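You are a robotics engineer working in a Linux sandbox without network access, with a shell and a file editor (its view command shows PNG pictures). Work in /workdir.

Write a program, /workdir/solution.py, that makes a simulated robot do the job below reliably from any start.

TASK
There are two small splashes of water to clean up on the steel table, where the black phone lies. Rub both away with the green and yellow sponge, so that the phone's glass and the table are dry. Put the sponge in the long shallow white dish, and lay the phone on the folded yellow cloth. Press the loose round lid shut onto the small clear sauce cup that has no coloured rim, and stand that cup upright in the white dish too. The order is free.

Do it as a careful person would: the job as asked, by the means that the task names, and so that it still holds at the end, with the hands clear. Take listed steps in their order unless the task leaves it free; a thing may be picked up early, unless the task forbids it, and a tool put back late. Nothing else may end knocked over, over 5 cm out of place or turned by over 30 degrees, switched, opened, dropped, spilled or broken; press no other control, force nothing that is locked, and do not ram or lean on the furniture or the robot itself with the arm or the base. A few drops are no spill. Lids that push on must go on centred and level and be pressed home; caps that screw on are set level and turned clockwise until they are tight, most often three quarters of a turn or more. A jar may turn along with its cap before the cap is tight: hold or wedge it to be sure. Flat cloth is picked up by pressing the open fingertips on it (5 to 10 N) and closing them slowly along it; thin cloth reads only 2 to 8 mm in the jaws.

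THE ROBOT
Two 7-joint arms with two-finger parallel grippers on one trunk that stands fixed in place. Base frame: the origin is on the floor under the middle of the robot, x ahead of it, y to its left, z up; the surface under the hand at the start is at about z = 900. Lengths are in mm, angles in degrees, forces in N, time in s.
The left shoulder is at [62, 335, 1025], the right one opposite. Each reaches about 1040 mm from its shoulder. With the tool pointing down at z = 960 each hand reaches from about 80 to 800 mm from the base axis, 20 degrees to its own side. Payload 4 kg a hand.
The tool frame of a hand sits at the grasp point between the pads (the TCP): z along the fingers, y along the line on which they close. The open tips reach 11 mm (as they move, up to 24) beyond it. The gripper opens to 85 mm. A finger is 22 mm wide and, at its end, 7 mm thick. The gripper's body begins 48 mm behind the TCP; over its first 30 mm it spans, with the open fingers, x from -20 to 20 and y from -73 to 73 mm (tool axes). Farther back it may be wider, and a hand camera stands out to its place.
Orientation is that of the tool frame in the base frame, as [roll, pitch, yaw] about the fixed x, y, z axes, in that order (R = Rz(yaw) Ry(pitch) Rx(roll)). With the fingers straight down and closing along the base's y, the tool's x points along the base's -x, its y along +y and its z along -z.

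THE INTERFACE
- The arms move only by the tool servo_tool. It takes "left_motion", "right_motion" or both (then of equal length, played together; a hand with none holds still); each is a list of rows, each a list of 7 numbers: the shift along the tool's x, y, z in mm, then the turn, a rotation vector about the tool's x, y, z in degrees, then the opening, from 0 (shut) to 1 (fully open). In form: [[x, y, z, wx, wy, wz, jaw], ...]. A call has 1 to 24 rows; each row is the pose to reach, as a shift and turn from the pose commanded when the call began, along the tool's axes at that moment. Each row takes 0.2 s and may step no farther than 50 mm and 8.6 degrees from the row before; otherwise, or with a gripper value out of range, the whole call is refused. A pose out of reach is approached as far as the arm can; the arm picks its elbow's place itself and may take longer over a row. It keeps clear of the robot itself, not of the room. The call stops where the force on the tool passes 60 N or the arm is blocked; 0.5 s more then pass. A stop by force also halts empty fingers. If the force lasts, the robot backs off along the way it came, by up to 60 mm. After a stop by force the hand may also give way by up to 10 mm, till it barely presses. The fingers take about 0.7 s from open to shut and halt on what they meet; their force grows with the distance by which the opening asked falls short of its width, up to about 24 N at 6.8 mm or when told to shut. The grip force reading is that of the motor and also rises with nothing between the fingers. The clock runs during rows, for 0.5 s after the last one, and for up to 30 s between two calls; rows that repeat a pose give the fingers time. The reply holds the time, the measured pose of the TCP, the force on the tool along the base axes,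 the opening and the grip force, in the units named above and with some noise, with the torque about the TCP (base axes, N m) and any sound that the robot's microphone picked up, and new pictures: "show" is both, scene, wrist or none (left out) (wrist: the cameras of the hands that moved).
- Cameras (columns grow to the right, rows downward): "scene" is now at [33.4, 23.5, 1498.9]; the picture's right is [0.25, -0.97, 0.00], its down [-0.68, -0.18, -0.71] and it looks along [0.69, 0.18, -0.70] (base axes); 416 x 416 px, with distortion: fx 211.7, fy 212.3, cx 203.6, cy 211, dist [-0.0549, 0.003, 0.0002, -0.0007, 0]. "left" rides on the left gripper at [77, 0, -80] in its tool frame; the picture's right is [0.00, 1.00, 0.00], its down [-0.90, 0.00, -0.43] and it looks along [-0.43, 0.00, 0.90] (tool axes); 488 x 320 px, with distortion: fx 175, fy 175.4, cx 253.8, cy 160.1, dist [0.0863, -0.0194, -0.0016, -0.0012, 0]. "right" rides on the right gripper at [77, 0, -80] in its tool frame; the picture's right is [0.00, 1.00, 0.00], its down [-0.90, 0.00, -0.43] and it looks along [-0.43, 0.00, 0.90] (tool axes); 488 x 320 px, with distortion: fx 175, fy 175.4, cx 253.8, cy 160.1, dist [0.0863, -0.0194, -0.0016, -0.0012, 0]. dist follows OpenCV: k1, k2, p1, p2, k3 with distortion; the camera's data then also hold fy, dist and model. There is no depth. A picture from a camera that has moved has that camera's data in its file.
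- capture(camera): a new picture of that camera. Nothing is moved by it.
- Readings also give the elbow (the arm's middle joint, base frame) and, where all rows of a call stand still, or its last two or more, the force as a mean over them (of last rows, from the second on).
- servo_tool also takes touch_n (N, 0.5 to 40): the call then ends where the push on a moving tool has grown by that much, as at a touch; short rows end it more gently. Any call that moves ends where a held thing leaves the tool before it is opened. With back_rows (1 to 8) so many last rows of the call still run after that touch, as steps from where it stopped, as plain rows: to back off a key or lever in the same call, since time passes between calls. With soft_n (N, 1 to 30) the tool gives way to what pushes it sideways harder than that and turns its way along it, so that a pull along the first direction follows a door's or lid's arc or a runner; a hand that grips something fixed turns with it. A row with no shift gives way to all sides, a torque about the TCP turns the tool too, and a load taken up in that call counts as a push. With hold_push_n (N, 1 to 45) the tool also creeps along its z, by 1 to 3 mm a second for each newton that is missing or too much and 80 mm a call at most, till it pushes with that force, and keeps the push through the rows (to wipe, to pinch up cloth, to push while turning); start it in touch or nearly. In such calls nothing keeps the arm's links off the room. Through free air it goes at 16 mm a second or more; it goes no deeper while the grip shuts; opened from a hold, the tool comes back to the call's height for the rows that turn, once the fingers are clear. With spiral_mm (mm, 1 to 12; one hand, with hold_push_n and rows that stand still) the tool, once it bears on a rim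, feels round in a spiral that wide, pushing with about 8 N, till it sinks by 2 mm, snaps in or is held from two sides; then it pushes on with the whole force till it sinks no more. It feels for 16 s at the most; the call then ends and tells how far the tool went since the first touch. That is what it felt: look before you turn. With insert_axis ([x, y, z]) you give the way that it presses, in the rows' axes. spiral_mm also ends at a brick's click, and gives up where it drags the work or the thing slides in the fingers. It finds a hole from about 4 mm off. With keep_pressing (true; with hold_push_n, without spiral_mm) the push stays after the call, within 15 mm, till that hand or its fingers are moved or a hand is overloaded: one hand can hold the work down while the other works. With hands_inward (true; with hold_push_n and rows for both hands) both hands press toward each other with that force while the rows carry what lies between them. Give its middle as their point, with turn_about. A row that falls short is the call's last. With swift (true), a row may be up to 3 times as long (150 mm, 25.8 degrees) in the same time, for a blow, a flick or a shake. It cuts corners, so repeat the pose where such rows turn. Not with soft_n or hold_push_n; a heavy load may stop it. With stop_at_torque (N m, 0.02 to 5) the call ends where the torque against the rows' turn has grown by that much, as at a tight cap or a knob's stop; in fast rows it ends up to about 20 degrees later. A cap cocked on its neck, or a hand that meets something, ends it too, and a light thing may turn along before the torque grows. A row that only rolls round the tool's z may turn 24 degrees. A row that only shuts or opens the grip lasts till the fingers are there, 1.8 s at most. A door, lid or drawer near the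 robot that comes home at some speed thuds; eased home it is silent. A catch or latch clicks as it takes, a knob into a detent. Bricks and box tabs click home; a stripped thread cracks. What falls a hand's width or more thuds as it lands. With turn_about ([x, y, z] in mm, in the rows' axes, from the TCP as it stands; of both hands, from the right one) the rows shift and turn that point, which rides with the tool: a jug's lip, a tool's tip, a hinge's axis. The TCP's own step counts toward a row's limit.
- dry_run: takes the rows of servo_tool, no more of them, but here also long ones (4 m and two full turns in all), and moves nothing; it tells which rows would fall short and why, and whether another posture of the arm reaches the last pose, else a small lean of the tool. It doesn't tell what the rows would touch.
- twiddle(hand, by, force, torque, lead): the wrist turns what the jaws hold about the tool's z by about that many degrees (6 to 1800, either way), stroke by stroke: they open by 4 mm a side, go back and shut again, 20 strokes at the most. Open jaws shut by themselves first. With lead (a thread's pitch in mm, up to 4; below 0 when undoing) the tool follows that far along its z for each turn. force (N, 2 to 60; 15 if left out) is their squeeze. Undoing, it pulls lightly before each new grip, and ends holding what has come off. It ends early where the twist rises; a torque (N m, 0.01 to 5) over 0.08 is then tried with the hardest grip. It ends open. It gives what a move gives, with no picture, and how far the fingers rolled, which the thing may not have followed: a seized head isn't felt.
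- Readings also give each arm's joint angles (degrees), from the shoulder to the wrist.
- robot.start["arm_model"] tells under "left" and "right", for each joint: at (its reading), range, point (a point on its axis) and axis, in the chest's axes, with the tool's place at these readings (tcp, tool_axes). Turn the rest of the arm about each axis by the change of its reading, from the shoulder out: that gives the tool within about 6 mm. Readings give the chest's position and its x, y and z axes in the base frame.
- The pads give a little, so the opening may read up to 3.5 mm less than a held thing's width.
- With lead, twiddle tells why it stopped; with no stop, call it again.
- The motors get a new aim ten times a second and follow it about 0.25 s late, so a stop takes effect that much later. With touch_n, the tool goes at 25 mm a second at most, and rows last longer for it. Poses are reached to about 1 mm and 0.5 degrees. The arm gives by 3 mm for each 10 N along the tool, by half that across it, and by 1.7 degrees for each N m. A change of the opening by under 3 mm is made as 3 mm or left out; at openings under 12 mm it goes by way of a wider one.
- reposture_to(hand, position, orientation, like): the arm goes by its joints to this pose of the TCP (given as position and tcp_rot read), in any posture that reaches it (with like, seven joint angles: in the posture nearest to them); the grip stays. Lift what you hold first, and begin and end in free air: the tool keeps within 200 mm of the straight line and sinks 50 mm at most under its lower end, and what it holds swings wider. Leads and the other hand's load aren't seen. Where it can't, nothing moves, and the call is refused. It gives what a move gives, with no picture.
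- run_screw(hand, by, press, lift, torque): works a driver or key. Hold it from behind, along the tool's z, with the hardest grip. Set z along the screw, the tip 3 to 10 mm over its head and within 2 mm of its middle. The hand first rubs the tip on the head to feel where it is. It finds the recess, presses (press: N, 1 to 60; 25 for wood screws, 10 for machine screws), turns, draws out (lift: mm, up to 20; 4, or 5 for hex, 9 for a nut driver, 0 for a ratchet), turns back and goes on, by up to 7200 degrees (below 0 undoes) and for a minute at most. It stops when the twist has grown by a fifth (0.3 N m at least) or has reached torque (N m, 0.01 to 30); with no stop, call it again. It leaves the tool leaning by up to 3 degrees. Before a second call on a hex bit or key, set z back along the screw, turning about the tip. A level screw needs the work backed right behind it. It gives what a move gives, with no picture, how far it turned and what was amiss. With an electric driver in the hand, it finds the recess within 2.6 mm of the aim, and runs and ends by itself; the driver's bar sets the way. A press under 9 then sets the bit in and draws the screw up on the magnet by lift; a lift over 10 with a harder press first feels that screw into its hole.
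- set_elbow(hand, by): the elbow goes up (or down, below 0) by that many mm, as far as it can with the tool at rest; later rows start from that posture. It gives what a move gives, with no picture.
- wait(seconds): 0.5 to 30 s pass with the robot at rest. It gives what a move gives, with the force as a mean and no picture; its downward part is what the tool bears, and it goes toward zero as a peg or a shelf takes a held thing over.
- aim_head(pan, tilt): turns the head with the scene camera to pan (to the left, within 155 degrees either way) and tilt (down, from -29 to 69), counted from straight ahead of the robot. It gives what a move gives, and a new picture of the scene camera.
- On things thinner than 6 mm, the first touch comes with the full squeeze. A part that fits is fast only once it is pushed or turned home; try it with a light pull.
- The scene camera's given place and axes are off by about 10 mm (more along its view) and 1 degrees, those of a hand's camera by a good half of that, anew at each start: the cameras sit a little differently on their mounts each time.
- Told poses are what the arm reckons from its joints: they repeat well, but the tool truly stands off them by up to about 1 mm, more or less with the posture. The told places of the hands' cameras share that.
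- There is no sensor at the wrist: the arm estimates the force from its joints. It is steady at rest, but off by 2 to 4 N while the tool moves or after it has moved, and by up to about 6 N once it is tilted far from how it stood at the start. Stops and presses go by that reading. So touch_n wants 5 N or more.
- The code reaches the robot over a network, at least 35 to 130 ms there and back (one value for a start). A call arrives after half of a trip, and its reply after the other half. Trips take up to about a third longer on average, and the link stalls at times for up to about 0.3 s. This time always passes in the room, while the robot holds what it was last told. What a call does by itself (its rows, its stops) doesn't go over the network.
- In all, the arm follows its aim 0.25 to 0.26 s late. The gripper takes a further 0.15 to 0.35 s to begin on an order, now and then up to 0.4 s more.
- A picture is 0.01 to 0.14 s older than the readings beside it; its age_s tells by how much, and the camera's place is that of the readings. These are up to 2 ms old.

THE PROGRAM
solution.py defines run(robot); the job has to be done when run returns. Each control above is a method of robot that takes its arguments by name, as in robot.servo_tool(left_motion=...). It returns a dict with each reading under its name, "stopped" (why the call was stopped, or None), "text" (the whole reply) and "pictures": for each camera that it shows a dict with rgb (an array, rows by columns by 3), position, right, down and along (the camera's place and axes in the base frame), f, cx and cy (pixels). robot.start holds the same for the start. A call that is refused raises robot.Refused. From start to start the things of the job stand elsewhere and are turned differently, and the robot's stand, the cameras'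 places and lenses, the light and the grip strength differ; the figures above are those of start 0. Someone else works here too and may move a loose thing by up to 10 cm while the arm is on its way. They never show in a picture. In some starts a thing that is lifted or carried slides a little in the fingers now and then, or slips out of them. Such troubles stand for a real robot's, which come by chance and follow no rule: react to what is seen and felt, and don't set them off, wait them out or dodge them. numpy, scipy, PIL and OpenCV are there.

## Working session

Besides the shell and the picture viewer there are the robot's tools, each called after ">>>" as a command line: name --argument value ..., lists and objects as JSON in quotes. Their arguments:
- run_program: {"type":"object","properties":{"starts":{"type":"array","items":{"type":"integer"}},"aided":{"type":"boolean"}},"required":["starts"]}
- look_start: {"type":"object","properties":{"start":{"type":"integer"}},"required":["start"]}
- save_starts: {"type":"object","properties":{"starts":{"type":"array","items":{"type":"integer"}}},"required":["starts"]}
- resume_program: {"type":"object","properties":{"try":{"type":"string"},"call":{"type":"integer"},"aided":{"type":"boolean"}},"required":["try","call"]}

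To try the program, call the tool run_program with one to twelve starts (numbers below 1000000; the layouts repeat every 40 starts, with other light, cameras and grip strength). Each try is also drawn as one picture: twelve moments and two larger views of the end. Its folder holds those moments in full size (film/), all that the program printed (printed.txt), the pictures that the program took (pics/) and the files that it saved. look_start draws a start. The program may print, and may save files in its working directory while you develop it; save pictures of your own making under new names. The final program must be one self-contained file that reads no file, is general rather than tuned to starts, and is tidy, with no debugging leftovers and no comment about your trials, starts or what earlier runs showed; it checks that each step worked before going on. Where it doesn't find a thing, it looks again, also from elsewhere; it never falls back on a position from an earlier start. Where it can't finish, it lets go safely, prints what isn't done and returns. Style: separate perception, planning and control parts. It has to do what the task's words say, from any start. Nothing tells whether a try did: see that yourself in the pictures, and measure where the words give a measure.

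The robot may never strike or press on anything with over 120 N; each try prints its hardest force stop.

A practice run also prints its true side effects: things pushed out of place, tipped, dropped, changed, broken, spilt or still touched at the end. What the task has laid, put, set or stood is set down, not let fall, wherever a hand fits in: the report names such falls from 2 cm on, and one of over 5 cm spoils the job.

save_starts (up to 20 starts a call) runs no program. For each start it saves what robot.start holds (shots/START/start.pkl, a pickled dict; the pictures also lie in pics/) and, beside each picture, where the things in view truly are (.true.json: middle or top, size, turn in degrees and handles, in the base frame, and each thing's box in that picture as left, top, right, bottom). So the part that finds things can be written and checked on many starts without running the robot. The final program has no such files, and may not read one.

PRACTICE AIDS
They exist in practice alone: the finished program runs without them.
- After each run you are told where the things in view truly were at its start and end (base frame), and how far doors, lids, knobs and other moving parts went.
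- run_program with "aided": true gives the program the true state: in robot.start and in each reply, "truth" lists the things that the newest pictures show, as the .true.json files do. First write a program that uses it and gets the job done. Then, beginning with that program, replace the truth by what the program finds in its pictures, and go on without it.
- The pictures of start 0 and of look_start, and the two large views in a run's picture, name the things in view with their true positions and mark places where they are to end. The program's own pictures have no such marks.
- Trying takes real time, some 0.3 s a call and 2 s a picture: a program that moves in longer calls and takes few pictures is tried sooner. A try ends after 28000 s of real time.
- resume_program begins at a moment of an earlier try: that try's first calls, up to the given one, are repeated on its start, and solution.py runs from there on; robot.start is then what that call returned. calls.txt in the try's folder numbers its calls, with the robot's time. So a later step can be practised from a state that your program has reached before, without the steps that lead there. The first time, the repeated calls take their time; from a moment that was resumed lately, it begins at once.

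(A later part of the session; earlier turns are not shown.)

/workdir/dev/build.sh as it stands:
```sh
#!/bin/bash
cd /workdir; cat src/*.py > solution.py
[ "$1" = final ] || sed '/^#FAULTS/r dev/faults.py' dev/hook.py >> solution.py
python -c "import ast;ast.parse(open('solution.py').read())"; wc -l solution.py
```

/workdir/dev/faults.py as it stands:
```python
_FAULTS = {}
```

```bash
cd /workdir && dev/build.sh final && cp solution.py dev/final_v2.py && sed -n 1,420p solution.py
```

```text
1701 solution.py
"""Dry the phone and the table with the sponge, shut the sauce cup, and put everything away.

The file has five parts: the models of the hand and the things, perception, planning, control and
the job itself.  Lengths are in mm, angles in degrees, forces in N, all in the robot's base frame.
"""
import math
from dataclasses import dataclass, replace
from functools import lru_cache
from itertools import product

import cv2
import numpy as np
from scipy import fft, ndimage
from scipy.optimize import least_squares
from scipy.spatial.transform import Rotation

# ======================================================================================
# Models
# ======================================================================================

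TABLE = 900.0
WORK_AREA = (280.0, 980.0, -420.0, 680.0)  # x from, x to, y from, y to
SHOULDERS = {"left": np.array([62.0, 335.0, 1025.0]), "right": np.array([62.0, -335.0, 1025.0])}
UPPER_ARM, FOREARM, WRIST_TO_TCP = 420.8, 314.3, 309.5
FULL_OPENING = 85.0
FINGER_WIDTH = 22.0
CAMERA_IN_TOOL = np.array([77.0, 0.0, -80.0])
CAMERA_LEAN = 25.5  # with this lean of the tool the hand camera looks straight down
UP = np.array([0.0, 0.0, 1.0])


class Trouble(Exception):
    """A step did not go as planned."""


@dataclass(frozen=True)
class Shape:
    """A thing's outline from above (a rounded rectangle or a circle) and how it shows."""
    name: str
    half_length: float
    half_width: float
    corner: float
    height: float       # of the whole thing
    top: float          # height of the outline
    foot: float         # height of the outline where the side wall faces the camera
    tone: str           # the measure of colour in which the inside exceeds the outside
    contrast: float     # by how much it exceeds the picture's median at least
    least_score: float
    flare: float = 0.0  # how far the outline on the camera's side lies outside the rest
    faint: bool = False  # see-through: lighter, darker or just paler than what lies behind it

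    @property
    def round(self):
        return self.corner >= self.half_length

    @property
    def period(self):
        """The least turn that leaves the outline as it is."""
        return 90.0 if self.half_length == self.half_width else 180.0

    @property
    def radius(self):
        return math.hypot(self.half_length - self.corner, self.half_width - self.corner) + self.corner

    @lru_cache(maxsize=None)
    def outline(self, spacing):
        """Points on the outline, and their outward normals."""
        flat = np.array([self.half_length, self.half_width]) - self.corner
        points, normals = [], []
        for quarter in range(4):
            corner = flat * np.sign(direction(90 * quarter + 45))
            steps = max(2, round(self.corner * math.pi / 2 / spacing))
            for angle in 90 * (quarter + (np.arange(steps) + 0.5) / steps):
                normals.append(direction(angle))
                points.append(corner + self.corner * normals[-1])
            side = flat * np.sign(direction(90 * quarter + 135)) - corner
            steps = round(np.linalg.norm(side) / spacing)
            for part in (np.arange(steps) + 0.5) / max(steps, 1):
                normals.append(direction(90 * quarter + 90))
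                points.append(corner + part * side + self.corner * normals[-1])
        return np.array(points), np.array(normals)


SPONGE = Shape("sponge", 45.0, 31.0, 7.0, 32.0, 32.0, 32.0, "green", 0.2, 0.50)
PHONE = Shape("phone", 77.5, 36.5, 9.0, 9.0, 8.0, 1.0, "dark", 0.25, 0.50)
DISH = Shape("dish", 130.5, 65.5, 10.0, 25.0, 24.5, 24.5, "warm", 0.02, 0.5)
CLOTH = Shape("cloth", 83.0, 83.0, 8.0, 20.0, 14.0, 14.0, "yellow", 0.6, 0.55)
LID = Shape("lid", 37.5, 37.5, 37.5, 9.5, 8.0, 1.0, "light", -1.0, 0.47, faint=True)
CUP = Shape("cup", 29.0, 29.0, 29.0, 39.0, 1.5, 38.5, "light", -1.0, 0.38, flare=5.5, faint=True)
CUP_RIM = replace(CUP, half_length=35.0, half_width=35.0, corner=35.0, top=38.5)
SHUT_CUP = Shape("shut cup", 37.5, 37.5, 37.5, 42.5, 41.0, 34.0, "light", -1.0, 0.45, faint=True)
LEANING_LID = Shape("leaning lid", 35.0, 35.0, 35.0, 50.0, 30.0, 30.0, "light", -1.0, 0.33, faint=True)
SPLASH = Shape("splash", 40.0, 40.0, 40.0, 0.0, 0.5, 0.5, "wet", -1.0, 0.35)
DISH_FLOOR = 4.0
DISH_WALL = 9.0
FLOORS = {DISH: DISH_FLOOR, CLOTH: CLOTH.height}  # the things that others are put on
LID_SEAT = 33.0     # height of the lid's lower edge on the shut cup


@dataclass(frozen=True)
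class Thing:
    """Where a thing is: its middle, the direction of its length and the level it stands on."""
    shape: Shape
    xy: np.ndarray
    yaw: float = 0.0
    base: float = TABLE
    score: float = 1.0

    @property
    def summit(self):
        return self.base + self.shape.height

    @property
    def margin(self):
        """By how much its score passes what it takes to count as seen."""
        return self.score - self.shape.least_score

    def distance(self, points):
        """Signed distance of points from the outline, negative inside."""
        shape = self.shape
        local = np.abs((np.asarray(points)[..., :2] - self.xy) @ turn2(self.yaw))
        over = local - [shape.half_length - shape.corner, shape.half_width - shape.corner]
        return (np.linalg.norm(np.maximum(over, 0), axis=-1)
                + np.minimum(over.max(axis=-1), 0) - shape.corner)

    def outline(self, spacing):
        points, normals = self.shape.outline(spacing)
        return self.xy + points @ turn2(self.yaw).T, normals @ turn2(self.yaw).T

    def apart(self, other):
        """How far the outline has moved at most, from this place to another of the same thing."""
        turn = 0.0 if self.shape.round else abs(wrap(self.yaw - other.yaw, self.shape.period))
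        return np.linalg.norm(self.xy - other.xy) + math.radians(turn) * self.shape.half_width


@dataclass(frozen=True)
class Pose:
    """A pose of a hand.  The camera's side faces `heading`, and the fingers lean that way too."""
    xyz: np.ndarray
    heading: float
    lean: float

    @property
    def axes(self):
        ahead, tilt = at_height(direction(self.heading), 0.0), math.radians(self.lean)
        x = ahead * math.cos(tilt) + UP * math.sin(tilt)
        z = ahead * math.sin(tilt) - UP * math.cos(tilt)
        return np.array([x, np.cross(z, x), z]).T

    def shifted(self, shift):
        return replace(self, xyz=self.xyz + shift)

    def backed(self, distance):
        """The pose drawn back along the fingers."""
        return self.shifted(-distance * self.axes[:, 2])

    def toward(self, other, part):
        return Pose(self.xyz + part * (other.xyz - self.xyz),
                    self.heading + part * (other.heading - self.heading),
                    self.lean + part * (other.lean - self.lean))


@dataclass(frozen=True)
class Hold:
    """How a thing sits in a hand that keeps its lean, so that the thing stays level."""
    shape: Shape
    hand: str
    lean: float
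    offset: np.ndarray  # of the thing's middle from the TCP, along the heading and to its left
    rise: float         # of the TCP over the thing's base
    turn: float = 0.0   # of the thing's length from the heading
    opening: float = FULL_OPENING  # of the fingers when they are beside it

    def pose(self, thing):
        """Where the hand is with the thing at this place."""
        heading = thing.yaw - self.turn
        return Pose(at_height(thing.xy - turn2(heading) @ self.offset, thing.base + self.rise),
                    heading, self.lean)

    def thing(self, pose):
        """Where the thing is with the hand at this pose."""
        return Thing(self.shape, pose.xyz[:2] + turn2(pose.heading) @ self.offset,
                     pose.heading + self.turn, pose.xyz[2] - self.rise)


def direction(angle):
    return np.array([math.cos(math.radians(angle)), math.sin(math.radians(angle))])


def bearing(vector):
    return math.degrees(math.atan2(vector[1], vector[0]))


def wrap(angle, period=360.0):
    return (angle + period / 2) % period - period / 2


def turn2(angle):
    """The matrix of a turn in the plane."""
    return np.array([direction(angle), direction(angle + 90)]).T


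def at_height(xy, z):
    xy = np.asarray(xy, float)
    return np.concatenate([xy, np.broadcast_to(z, xy.shape[:-1])[..., None]], axis=-1)


def tip_reach(opening):
    """How far the fingertips reach beyond the TCP; they swing on links as they close."""
    link = 57.15
    return 24.2 - link + math.sqrt(link ** 2 - (opening / 2 - 5) ** 2)


# ======================================================================================
# Perception
# ======================================================================================

TONES = {  # weights of the logarithms of red, green and blue
    "light": (0.25, 0.5, 0.25), "dark": (-0.25, -0.5, -0.25), "warm": (3.05, 0.1, -2.95),
    "pale": (-2.0, 0.0, 2.0), "green": (-1.0, 1.0, 0.0), "yellow": (0.0, 1.0, -1.0),
    "wet": (-1.25, 0.0, 0.25), "tint": (-1.2, 0.7, 0.4)}
SEARCH = 135.0          # a thing is sought this far from its last place
CLUTTER_HEIGHT = 200.0  # how tall unknown things are taken to be


class View:
    """A picture from a hand camera, with the camera's pose corrected for its true mount."""

    def __init__(self, hand, picture, tcp, tool, opening, mount):
        self.hand, self.tcp, self.tool, self.opening = hand, tcp, tool, opening
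        self.colours = np.log(np.asarray(picture["rgb"], np.float32) + 10)
        self.told_origin = np.array(picture["position"], float)
        told = np.array([picture["right"], picture["down"], picture["along"]], float).T
        self.told_axes = Rotation.from_matrix(told).as_matrix()
        self.focal = picture["f"], picture.get("fy", picture["f"])
        self.centre = picture["cx"], picture["cy"]
        self.dist = np.array(picture.get("dist", np.zeros(5)), float)
        self.set_mount(mount)

    def pose(self, mount):
        """The camera's origin and axes for a mount error (shift and turn, in its own axes)."""
        turn = Rotation.from_rotvec(np.radians(mount[3:])).as_matrix()
        return self.told_origin + self.told_axes @ mount[:3], self.told_axes @ turn

    def set_mount(self, mount):
        """Place the camera, and mark the pixels that the hand itself does not cover."""
        self.origin, self.axes = self.pose(mount)
        self.clear = np.ones(self.colours.shape[:2], np.uint8)
        tip, half = tip_reach(self.opening), self.opening / 2
        pad = [(12, half, tip), (-12, half, tip), (12, half + 10, tip),
               (12, half, tip - 38), (-12, half, tip - 38), (14, half + 20, tip - 38)]
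        links = [(20, half - 8, tip - 38), (-20, half - 8, tip - 38), (20, half + 22, tip - 36),
                 (20, 78, -65), (20, 8, -70), (-20, 8, -70)]
        body = [(36, 0, -66), (36, 40, -66), (-20, 0, -66), (-20, 40, -66)]
        for part in (pad, links, body):
            for side in (-1, 1):
                self._hide(self.tcp + (np.array(part, float) * [1, side, 1]) @ self.tool.T)

    def _hide(self, corners):
        hull = cv2.convexHull(np.stack(self.project(corners), -1).astype(np.int32))
        cv2.fillConvexPoly(self.clear, hull, 0)
        cv2.polylines(self.clear, [hull], True, 0, 9)

    def hide(self, thing):
        """Leave out the part of the picture that a held thing covers."""
        points, normals = thing.outline(10.0)
        self._hide(np.concatenate([at_height(points + 5 * normals, thing.base + height)
                                   for height in (0.0, thing.shape.height)]))

    def project(self, points):
        """The columns and rows at which points show, with the lens's distortion."""
        local = (points - self.origin) @ self.axes
        depth = np.maximum(local[..., 2], 1e-3)
        x, y = np.clip(local[..., 0] / depth, -9, 9), np.clip(local[..., 1] / depth, -9, 9)
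        k1, k2, p1, p2, k3 = self.dist
        r2 = np.minimum(x * x + y * y, 3.2)
        radial = 1 + r2 * (k1 + r2 * (k2 + r2 * k3))
        u = x * radial + 2 * p1 * x * y + p2 * (r2 + 2 * x * x)
        v = y * radial + p1 * (r2 + 2 * y * y) + 2 * p2 * x * y
        return ((self.focal[0] * u + self.centre[0]).astype(np.float32),
                (self.focal[1] * v + self.centre[1]).astype(np.float32))

    def share_seen(self, thing, pose):
        """How much of the thing's outline would be in clear view with the hand at another pose."""
        points = at_height(thing.outline(8.0)[0], thing.base + thing.shape.top)
        u, v = self.project(self.tcp + ((points - pose.xyz) @ pose.axes @ self.tool.T)[None])
        return cv2.remap(self.clear, u, v, cv2.INTER_NEAREST).mean()

    def pixel_size(self, z):
        return (self.origin[2] - z) / self.focal[0]

    def sample(self, points, tone, spacing=0.0):
        """A tone over its median at a 2-D array of points, and which points are in clear view."""
        level = self.colours @ np.float32(TONES[tone])
        level -= np.median(level[::4, ::4][self.clear[::4, ::4] > 0])
        pixels = spacing / self.pixel_size(points[..., 2].mean())
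        if pixels > 1.3:
            level = blur(level, 0.4 * pixels)
        u, v = self.project(points)
        return (cv2.remap(level, u, v, cv2.INTER_CUBIC, borderMode=cv2.BORDER_REPLICATE),
                cv2.remap(self.clear, u, v, cv2.INTER_NEAREST) > 0)


class Grid:
    """A level raster over a part of the table; rows run along x, columns along y."""

    def __init__(self, area, cell):
        self.cell = cell
        xs, ys = np.arange(area[0], area[1], cell), np.arange(area[2], area[3], cell)
        self.xy = np.stack(np.meshgrid(xs, ys, indexing="ij"), -1)

    @classmethod
    def around(cls, xy, radius, cell):
        return cls((xy[0] - radius, xy[0] + radius, xy[1] - radius, xy[1] + radius), cell)

    def render(self, view, z, tone):
        """A view's tone as from straight above, true for what lies at height z, and where it is seen."""
        return view.sample(at_height(self.xy, z), tone, self.cell)

    def value(self, layer, points):
        cells = np.round((np.asarray(points)[..., :2] - self.xy[0, 0]) / self.cell).astype(int)
        cells = np.clip(cells, 0, np.array(layer.shape) - 1)
        return layer[cells[..., 0], cells[..., 1]]


def blur(image, sigma):
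    return cv2.GaussianBlur(image, (0, 0), sigma)


def slopes(image):
    return np.stack([cv2.Sobel(image, cv2.CV_32F, 0, 1), cv2.Sobel(image, cv2.CV_32F, 1, 0)], -1) / 8


def sharp_slopes(level):
    """The slope of a raster along x and y, without the steel's soft highlights."""
    fine = slopes(blur(level, 0.9))
    sharp = fine - 0.8 * slopes(blur(level, 3.0))
    agreement = np.sum(fine * sharp, axis=-1) / (np.sum(sharp * sharp, axis=-1) + 1e-9)
    return sharp * np.clip(agreement, 0, 1)[..., None]


def unsigned(vectors):
    """Vectors with their angles doubled, which makes opposite directions alike."""
    x, y = vectors[..., 0], vectors[..., 1]
    return np.stack([x * x - y * y, 2 * x * y], -1) / (np.hypot(x, y)[..., None] + 1e-9)


def line_field(levels):
    """The unsigned directions across thin lines and sharp edges, of length 1 where they are clear."""
    lines = sum(blur(unsigned(slopes(blur(level - blur(level, 1.5), 0.6))), 0.8) for level in levels)
    glare = sum(np.linalg.norm(slopes(blur(level, 3.0)), axis=-1) for level in levels)
    return lines / (np.linalg.norm(lines, axis=-1) + 0.003 + 0.15 * glare)[..., None]


def edge_field(views, grid, shape, base, others=()):
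    """Inward directions of the edges that could be the shape's, and which cells were seen at all.

    The views are averaged, the steep ones counting most; reflections move between them and so
    fade.  The edges of the other things are left out.
    """
    field = np.zeros(grid.xy.shape, np.float32)
    weights, count = np.zeros((2,) + grid.xy.shape[:2], np.float32)
    for view in views:
        level, seen = grid.render(view, base + shape.top, shape.tone)
        if shape.faint:
            slope = line_field([level, grid.render(view, base + shape.top, "pale")[0]])
        else:
            slope = sharp_slopes(level)
            slope /= np.linalg.norm(slope, axis=-1, keepdims=True) + 0.008
        coloured = cv2.dilate(level, np.ones((5, 5), np.uint8)) > shape.contrast
        slant = np.linalg.norm(grid.xy - view.origin[:2], axis=-1) / (view.origin[2] - base)
        weight = seen / (0.15 + slant ** 2) ** 2
        field += slope * (weight * coloured)[..., None]
        weights += weight
        count += seen
    for other in others:
        field[other.distance(grid.xy) < 8] = 0
    trust = np.minimum(count / min(3, (len(views) + 1) // 2), 1)
    return field * (trust / (weights + 1e-6))[..., None], np.minimum(count, 1)


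def outline_scores(views, shape, grid, yaws, base, others):
    """For each yaw, how well the views bear out the shape's outline around each cell."""
    field, seen = edge_field(views, grid, shape, base, others)
    rows, columns = seen.shape
    size = [fft.next_fast_len(side + math.ceil(shape.radius / grid.cell) + 1, True)
            for side in (rows, columns)]
    spectra = fft.rfft2(np.float32([field[..., 0], field[..., 1], seen]), size)
    for yaw in yaws:
        points, normals = Thing(shape, np.zeros(2), yaw).outline(grid.cell / 2)
        inward = unsigned(normals) if shape.faint else -normals
        kernels = np.zeros([3] + size, np.float32)
        for kernel, weights in zip(kernels, (*inward.T, 1.0)):
            np.add.at(kernel, tuple(-np.round(points / grid.cell).astype(int).T), weights / len(points))
        along_x, along_y, share_seen = spectra * fft.rfft2(kernels)
        support, share_seen = fft.irfft2([along_x + along_y, share_seen], size)[:, :rows, :columns]
        yield support / np.maximum(share_seen, 0.6)


def match_outline(views, shape, grid, yaws, base, doubt, others=()):
    """The place on the grid where the views bear out the shape best, less a doubt."""
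    parts = (CUP, CUP_RIM) if shape is CUP else (shape,)
    part_scores = [outline_scores(views, part, grid, yaws, base, others) for part in parts]
    matches = []
    for yaw, *scores in zip(yaws, *part_scores):
        scores = np.mean(scores, axis=0) - doubt
        peak = np.unravel_index(scores.argmax(), scores.shape)
        matches.append(Thing(shape, grid.xy[peak], float(yaw), base, float(scores[peak])))
    return max(matches, key=lambda thing: thing.score)


def match_near(views, thing, reach, cell, turn=0.0):
    """The best match within `reach` of where the thing is believed to be."""
    shape = thing.shape
    grid = Grid.around(thing.xy, shape.radius + reach + 6 * cell, cell)
    steps = 0 if shape.round else math.ceil(turn * shape.half_length / (90 * cell))
    yaws = thing.yaw + turn * np.arange(-steps, steps + 1) / max(steps, 1)
    away = np.linalg.norm(grid.xy - thing.xy, axis=-1) / reach
    return match_outline(views, shape, grid, yaws, thing.base, 0.05 * away + 2.0 * (away > 1))
```

```bash
cd /workdir && sed -n 420,800p solution.py
```

```text
def trace_outline(view, thing, reach):
    """Edge points near the thing's outline: their rays in camera axes, heights and flares."""
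    shape = thing.shape
    points, normals = thing.outline(2.5)
    slant = np.sum((view.origin[:2] - points) * normals, axis=1) / (view.origin[2] - thing.base)
    facing = slant > shape.flare / shape.height
    heights, flares = thing.base + np.where(facing, shape.foot, shape.top), facing * shape.flare
    points = points + normals * flares[:, None]
    step, margin = view.pixel_size(thing.base + shape.top) / 4, 8
    count = math.ceil(reach / step) + margin
    offsets = step * np.arange(-count, count + 1)
    lines = points[:, None] + normals[:, None] * offsets[:, None]

    def fall_of(tone):
        level, seen = view.sample(at_height(lines, heights[:, None]), tone)
        return -4 * np.gradient(cv2.GaussianBlur(level, (0, 0), 2.5, sigmaY=0.7), axis=1), seen

    fall, seen = fall_of(shape.tone)
    if shape.faint and shape is not CUP:
        fall = np.hypot(fall, fall_of("pale")[0])
    peak = fall[:, margin:-margin].argmax(axis=1) + margin
    before, top, after = (fall[np.arange(len(points)), peak + k] for k in (-1, 0, 1))
    good = seen.all(axis=1) & (top > 0.012) & (top >= before) & (top >= after)
    offset = offsets[peak] + step * 0.5 * (after - before) / np.maximum(2 * top - before - after, 1e-9)
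    edge = at_height(points + normals * offset[:, None], heights)[good]
    return (edge - view.origin) @ view.axes, heights[good], flares[good]


def moved(thing, change):
    """The thing after a change of x, y and yaw."""
    return replace(thing, xy=thing.xy + change[:2], yaw=thing.yaw + change[2])


def edge_misfit(thing, change, origin, axes, edge):
    """How far traced edge points lie outside the outline, once that is shifted, turned and grown."""
    rays, heights, flares = edge
    rays = rays @ axes.T
    points = origin[:2] + rays[:, :2] * ((heights - origin[2]) / rays[:, 2])[:, None]
    return moved(thing, change).distance(points) - flares - change[3]


def refine(views, thing):
    """Fit the thing's place to its edges, to a fraction of a pixel."""
    for reach in (4.0, 2.5):
        edges = [(view.origin, view.axes, trace_outline(view, thing, reach)) for view in views]

        def misfit(change):
            return np.concatenate([edge_misfit(thing, change, *edge) for edge in edges]
                                  + [change / [5, 5, 5, 0.5]])

        thing = moved(thing, least_squares(misfit, np.zeros(4), loss="cauchy", f_scale=0.5).x)
    return thing


def calibrate(views, things):
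    """The mount errors of the hand cameras, from how the things' outlines shift between views."""
    hands = sorted({view.hand for view in views})
    edges = []
    for view in views:
        for index, thing in enumerate(things):
            local = match_near([view], thing, 25.0, 2.5, turn=4.0)
            if local.margin > 0:
                edges.append((view, index, trace_outline(view, refine([view], local), 2.5)))

    def unpack(values):
        mounts = dict(zip(hands, values[:6 * len(hands)].reshape(-1, 6)))
        return mounts, values[6 * len(hands):].reshape(-1, 4)

    def misfit(values):
        mounts, changes = unpack(values)
        poses = {view: view.pose(mounts[view.hand]) for view in views}
        parts = [edge_misfit(things[index], changes[index], *poses[view], edge)
                 for view, index, edge in edges]
        parts += [mount / [5, 5, 8, 0.6, 0.6, 0.6] for mount in mounts.values()]
        return np.concatenate(parts + [(changes / [30, 30, 10, 0.5]).ravel()])

    values = np.zeros(6 * len(hands) + 4 * len(things))
    for scale in (4.0, 0.7):
        values = least_squares(misfit, values, loss="cauchy", f_scale=scale, max_nfev=15).x
    return unpack(values)[0]


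def median_over(layers):
    """The median of (layer, seen) pairs for each cell, and the number of views that saw it."""
    stack = np.sort([np.where(seen, layer, np.inf) for layer, seen in layers], axis=0)
    count = np.isfinite(stack).sum(axis=0)
    middle = np.take_along_axis(stack, (np.maximum(count - 1, 0) // 2)[None], axis=0)[0]
    return np.where(count > 0, middle, 0).astype(np.float32), count


class TableMap:
    """Where the table is free: the smooth steel that the things stand on, up to any clutter."""

    def __init__(self, views, things):
        self.grid = grid = Grid(WORK_AREA, 2.5)
        renders = [grid.render(view, TABLE, "light") for view in views]
        roughness, count = median_over([(np.linalg.norm(sharp_slopes(level), axis=-1), seen)
                                        for level, seen in renders])
        roughness = blur(roughness, 1.5)
        gap = np.min([thing.distance(grid.xy) for thing in things], axis=0)
        beside = (gap > 25) & (gap < 50)
        smooth = (count > 1) & (roughness < 2.5 * np.percentile(roughness[beside], 40))
        labels, _ = ndimage.label(ndimage.binary_opening(smooth, iterations=4))
        self.free = labels == np.bincount(labels[beside & (labels > 0)]).argmax()
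        first_rows = self.free.argmax(axis=0)[self.free.any(axis=0)]
        self.front = grid.xy[0, 0, 0] + grid.cell * np.percentile(first_rows, 25)
        self.add(things)
        ring = np.float32(abs(np.linalg.norm(Grid.around((0, 0), 71, grid.cell).xy, axis=-1) - 60) < 10)
        self._openness = cv2.filter2D(np.float32(self.free), -1, ring / ring.sum(),
                                      borderType=cv2.BORDER_CONSTANT)

    def _depth(self, mask):
        return ndimage.distance_transform_edt(mask) * self.grid.cell

    def add(self, things):
        """Count the places of these things as table."""
        on_table = self.grid.xy[..., 0] > self.front
        for thing in things:
            self.free |= thing.distance(self.grid.xy) < 35
        self.free &= on_table
        clutter = on_table & ~self.free
        self._room, self._clutter = self._depth(self.free), self._depth(~clutter)
        self._height = np.minimum(2.5 * self._depth(clutter), CLUTTER_HEIGHT)

    def openness(self, points):
        """The share of table in the surroundings of a small thing that would stand at these points."""
        return self.grid.value(self._openness, points)

    def room(self, points):
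        """Distance of points from clutter and from the table's edge."""
        return self.grid.value(self._room, points)

    def clutter(self, points):
        """Distance of points from clutter."""
        return self.grid.value(self._clutter, points)

    def headroom(self, points):
        """Height of points over the clutter, which is taken to rise steeply from its border."""
        return points[:, 2] - TABLE - self.grid.value(self._height, points)


def find_splash(views, things, table, near=None):
    """The water on the table: a blob with a sharp edge all round, darker and bluer than steel."""
    grid = Grid(WORK_AREA, 2.5) if near is None else Grid.around(near, 100.0, 2.5)
    field, _ = edge_field(views, grid, SPLASH, TABLE, things)
    far = round(48 / grid.cell)
    radii, rays = np.arange(round(14 / grid.cell), far, 0.5), []
    for angle in np.arange(0, 360, 15):
        ray = np.zeros((2 * far + 1, 2 * far + 1), np.uint8)
        ray[tuple(np.round(far + np.outer(direction(angle), radii)).astype(int))] = 1
        rays.append(cv2.dilate(field @ np.float32(-direction(angle)), ray, borderValue=0))
    scores = blur(np.sort(rays, axis=0)[2:14].mean(axis=0), 2.0)
    blueness, _ = median_over([grid.render(view, TABLE, "green") for view in views])
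    scores *= np.clip((blur(blueness, 5.0) - blur(blueness, 16.0)) / 0.01, 0, 1)
    scores *= np.clip((table.openness(grid.xy) - 0.55) / 0.25, 0, 1)
    peak = np.unravel_index(scores.argmax(), scores.shape)
    return Thing(SPLASH, grid.xy[peak], score=float(scores[peak]))


def wetness(views, surface, solids):
    """How clearly a patch of water shows in all views of the phone or the splash; over 1 is wet.

    Water is lighter than the phone's glass, and darker and greener than the steel.
    """
    on_glass = surface.shape is PHONE
    tone, contrast, margin = ("light", 0.05, -8) if on_glass else ("tint", 0.013, 15)
    grid = Grid.around(surface.xy, surface.shape.radius + 45, 1.5)
    inside = surface.distance(grid.xy) < margin
    bare = inside if on_glass else np.all([thing.distance(grid.xy) > 20 for thing in solids], axis=0)
    patches = []
    for view in views:
        level, seen = grid.render(view, surface.summit, tone)
        if on_glass:  # the hand's dark reflection is left out
            level = np.maximum(blur(level, 1.0), np.median(level[inside]))
        valid = np.float32(seen & bare)
        fine, broad = (blur(level * valid, sigma) / (blur(valid, sigma) + 1e-6) for sigma in (2.0, 12.0))
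        patches.append(np.where(valid > 0, fine - broad, np.inf))
    seen_twice = np.isfinite(patches).sum(axis=0) > 1
    return float(np.min(patches, axis=0)[inside & seen_twice].max(initial=0.0)) / contrast


class Scene:
    """What is known of the table and the things on it, kept up to date from the pictures."""

    def __init__(self):
        self.things = {}
        self.mounts = {hand: np.zeros(6) for hand in SHOULDERS}
        self.table = None

    def __getitem__(self, shape):
        if shape not in self.things:
            raise Trouble(f"the {shape.name} was not found")
        return self.things[shape]

    def solids(self, *but):
        return [thing for shape, thing in self.things.items() if shape.height and shape not in but]

    def holders(self, shape):
        """The things that one of this shape may stand on."""
        return [self[holder] for holder in FLOORS if holder in self.things and shape not in FLOORS]

    def support(self, shape, xy):
        """The dish or the cloth, if a thing of this shape would stand on one of them there."""
        return next((holder.shape for holder in self.holders(shape) if holder.distance(xy) < -20), None)

    def level(self, shape, xy):
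        """The height at which a thing of this shape would stand there."""
        return TABLE + FLOORS.get(self.support(shape, xy), 0.0)

    def rests_on(self, shape, holder):
        """Whether a thing lies wholly in the dish, or about on the middle of the cloth."""
        if shape not in self.things or holder not in self.things:
            return False
        if holder is CLOTH:
            return np.linalg.norm(self[shape].xy - self[CLOTH].xy) < 0.4 * CLOTH.half_width
        return self[holder].distance(self[shape].outline(8.0)[0]).max() < -3

    def match(self, views, shape, near=None, refuted=()):
        """The best match of a shape at any turn, around a place or anywhere on the table."""
        cell = max(1.5 if near is not None else 2.0, 0.0 if shape.faint else shape.half_width / 12)
        grid = Grid(WORK_AREA, cell) if near is None else Grid.around(near, shape.radius + SEARCH, cell)
        doubt = np.zeros(grid.xy.shape[:2])
        if near is not None:
            away = np.linalg.norm(grid.xy - near, axis=-1)
            doubt += 0.1 * away / SEARCH + (away > SEARCH)
        if self.table is not None and shape.round:
            doubt += self.table.openness(grid.xy) < 0.5
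        others = [] if shape in FLOORS else self.solids(shape, *FLOORS)
        for other in others + list(refuted):
            doubt += other.distance(grid.xy) < 0.5 * shape.half_width
        levels = np.full(doubt.shape, TABLE)
        for holder in self.holders(shape):
            levels[holder.distance(grid.xy) < -20] += FLOORS[holder.shape]
        yaws = [0.0] if shape.round else np.arange(0, shape.period, 90 * cell / shape.half_length)
        matches = [match_outline(views, shape, grid, yaws, level, doubt + (levels != level), others)
                   for level in np.unique(levels[doubt <= doubt.min() + 0.5])]
        return refine(views, max(matches, key=lambda thing: thing.score))

    def update(self, views, shape):
        """Find a thing again in close views, around its last place; whether it was found."""
        thing = self.match(views, shape, self[shape].xy)
        if thing.margin > 0:
            self.things[shape] = thing
        return thing.margin > 0

    def has_moved(self, views, shape):
        """Whether a thing, which may well be hidden, clearly shows away from its last place."""
        thing = self.match(views, shape, self[shape].xy)
        return thing.margin > 0.2 and thing.apart(self[shape]) > shape.half_width / 4

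    def survey(self, views, shapes):
        """Find the likeliest places of things in views of the whole table."""
        for shape in shapes:
            self.things.pop(shape, None)
        for shape in shapes:
            self.things[shape] = self.match(views, shape)

    def first_survey(self, views):
        """Find everything, and with the things as marks, the cameras' true mounts."""
        self.table, self.things = None, {}
        for shapes in ((CLOTH, SPONGE, PHONE, DISH), (LID, CUP)):
            self.survey(views, shapes)
            self.mounts.update(calibrate(views, self.solids(CLOTH, CUP)))
            for view in views:
                view.set_mount(self.mounts[view.hand])
            for shape, thing in self.things.items():
                self.things[shape] = refine(views, match_near(views, thing, 20.0, 2.5, turn=4.0))
            self.table = self.table or TableMap(views, self.solids())
        self.table.add(self.solids())

    def later_survey(self, views, lid_fast):
        """Find everything anew.  The faint shut cup is first sought where it was left."""
        shut_cup = self.things.get(SHUT_CUP)
        self.things = {SPLASH: self[SPLASH]}
        self.survey(views, (CLOTH, DISH, SPONGE, PHONE))
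        if lid_fast:
            self.things[SHUT_CUP] = shut_cup or self.match(views, SHUT_CUP)
        else:
            self._find_lid(views)

    def _find_lid(self, views):
        """A lid that is not fast may lie on the cup, apart from it, or against it."""
        shut_cup, lid, cup = (self.match(views, shape) for shape in (SHUT_CUP, LID, CUP))
        grid = Grid.around(cup.xy, 120.0, 1.5)
        too_near_or_far = abs(np.linalg.norm(grid.xy - cup.xy, axis=-1) - 48) > 22
        leaning = match_outline(views, LEANING_LID, grid, [0.0], cup.base, too_near_or_far)
        self.things[LID] = lid
        cup_apart = self.match(views, CUP)
        del self.things[LID]
        _, things = max((shut_cup.margin, [shut_cup]),
                        (min(lid.margin, cup_apart.margin + 0.1), [lid, cup_apart]),
                        (leaning.margin, [replace(leaning, shape=LID), cup]), key=lambda case: case[0])
        self.things.update({thing.shape: thing for thing in things})


def match_squeezed(view, sponge, heading):
    """The place of the held sponge, from the far end of its green face.

    The fingers dent it, bend it down and keep it in line, so it can only have slid along them.
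    """
    along = np.arange(0.0, SPONGE.half_length + 30)
    band = np.stack(np.meshgrid(along, np.arange(-12.0, 13.0), indexing="ij"), -1)
    points = at_height(sponge.xy + band @ turn2(heading).T, sponge.base + SPONGE.top - 6)
    green = np.median(view.sample(points, SPONGE.tone)[0], axis=1) > SPONGE.contrast
    slide = green.sum() - SPONGE.half_length
    return replace(sponge, xy=sponge.xy + slide * direction(heading), score=1 - abs(slide) / 50)


def see_hold(view, hold, pose):
    """How a thing really sits in the hand, or None if it is not there."""
    if hold.shape is SPONGE:
        thing = match_squeezed(view, hold.thing(pose), pose.heading)
    else:
        thing = refine([view], match_near([view], hold.thing(pose), 25.0, 1.5, turn=12.0))
    if thing.margin < 0:
        return None
    view.hide(thing)
    return replace(hold, offset=(thing.xy - pose.xyz[:2]) @ turn2(pose.heading),
                   turn=0.0 if hold.shape.round else thing.yaw - pose.heading)


# ======================================================================================
# Planning
# ======================================================================================

REACH = (300.0, 715.0)  # of the wrist from the shoulder
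MOST_TWIST = 150.0      # of the heading from the arm's own direction
LEANS = (12.0, 20.0, 26.0, 31.0, 36.0, 41.0)
LIFT = 35.0             # things are carried at least this high
HOVER = 70.0            # a hand looks at what it will take from this far back
HOOK = 40.0             # the opening of fingers that pull a thing along
HOOK_GAP = 16.0         # they come down this far behind it
STROKE = 40.0           # the sponge goes this far from the middle of a splash
NEVER = 1000.0


@dataclass(frozen=True)
class Grip:
    """How the fingers take a thing of some shape."""
    width: float    # the opening with the thing between the pads
    squeeze: float  # the opening asked for
    tips: float     # height of the fingertips over the thing's base
    level: float    # height at which the pads bear on it
    slack: float = 4.0  # by how much a good grip may differ from the width


GRIPS = {SPONGE: Grip(47.0, 44.0, 11.0, 22.0, slack=7.0), PHONE: Grip(74.0, 60.0, 1.0, 4.5),
         LID: Grip(78.0, 70.0, 1.0, 4.5), SHUT_CUP: Grip(78.0, 73.0, 20.0, 38.0)}


def fingertip(opening, lean):
    """The lowest edge of the fingers from the TCP: how far along the heading and how far down."""
    tip, (cos, sin) = tip_reach(opening), direction(lean)
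    return tip * sin - FINGER_WIDTH / 2 * cos, tip * cos + FINGER_WIDTH / 2 * sin


def central_hold(shape, hand, lean):
    """The hold with the thing's middle in the middle of what the leaning pads touch of it."""
    grip, (cos, sin) = GRIPS[shape], direction(lean)
    ahead, down = fingertip(grip.width, lean)
    over = grip.level - grip.tips
    rear = -over * sin / cos
    front = min(over * cos / sin, rear + FINGER_WIDTH / cos)
    return Hold(shape, hand, lean, np.array([ahead + (rear + front) / 2, 0.0]), grip.tips + down)


def fingertips_on(thing, hand, pose):
    """The pose, turned like another, that has the shut fingertips on the middle of a thing."""
    ahead, down = fingertip(0.0, pose.lean)
    touch = Hold(thing.shape, hand, pose.lean, np.array([ahead, 0.0]), down + thing.shape.height)
    return touch.pose(replace(thing, yaw=pose.heading))


def arm_direction(hand, xy):
    return bearing(xy[:2] - SHOULDERS[hand][:2])


def untwisted(hand, pose):
    """The same pose, with its heading counted the way that the wrist can turn."""
```

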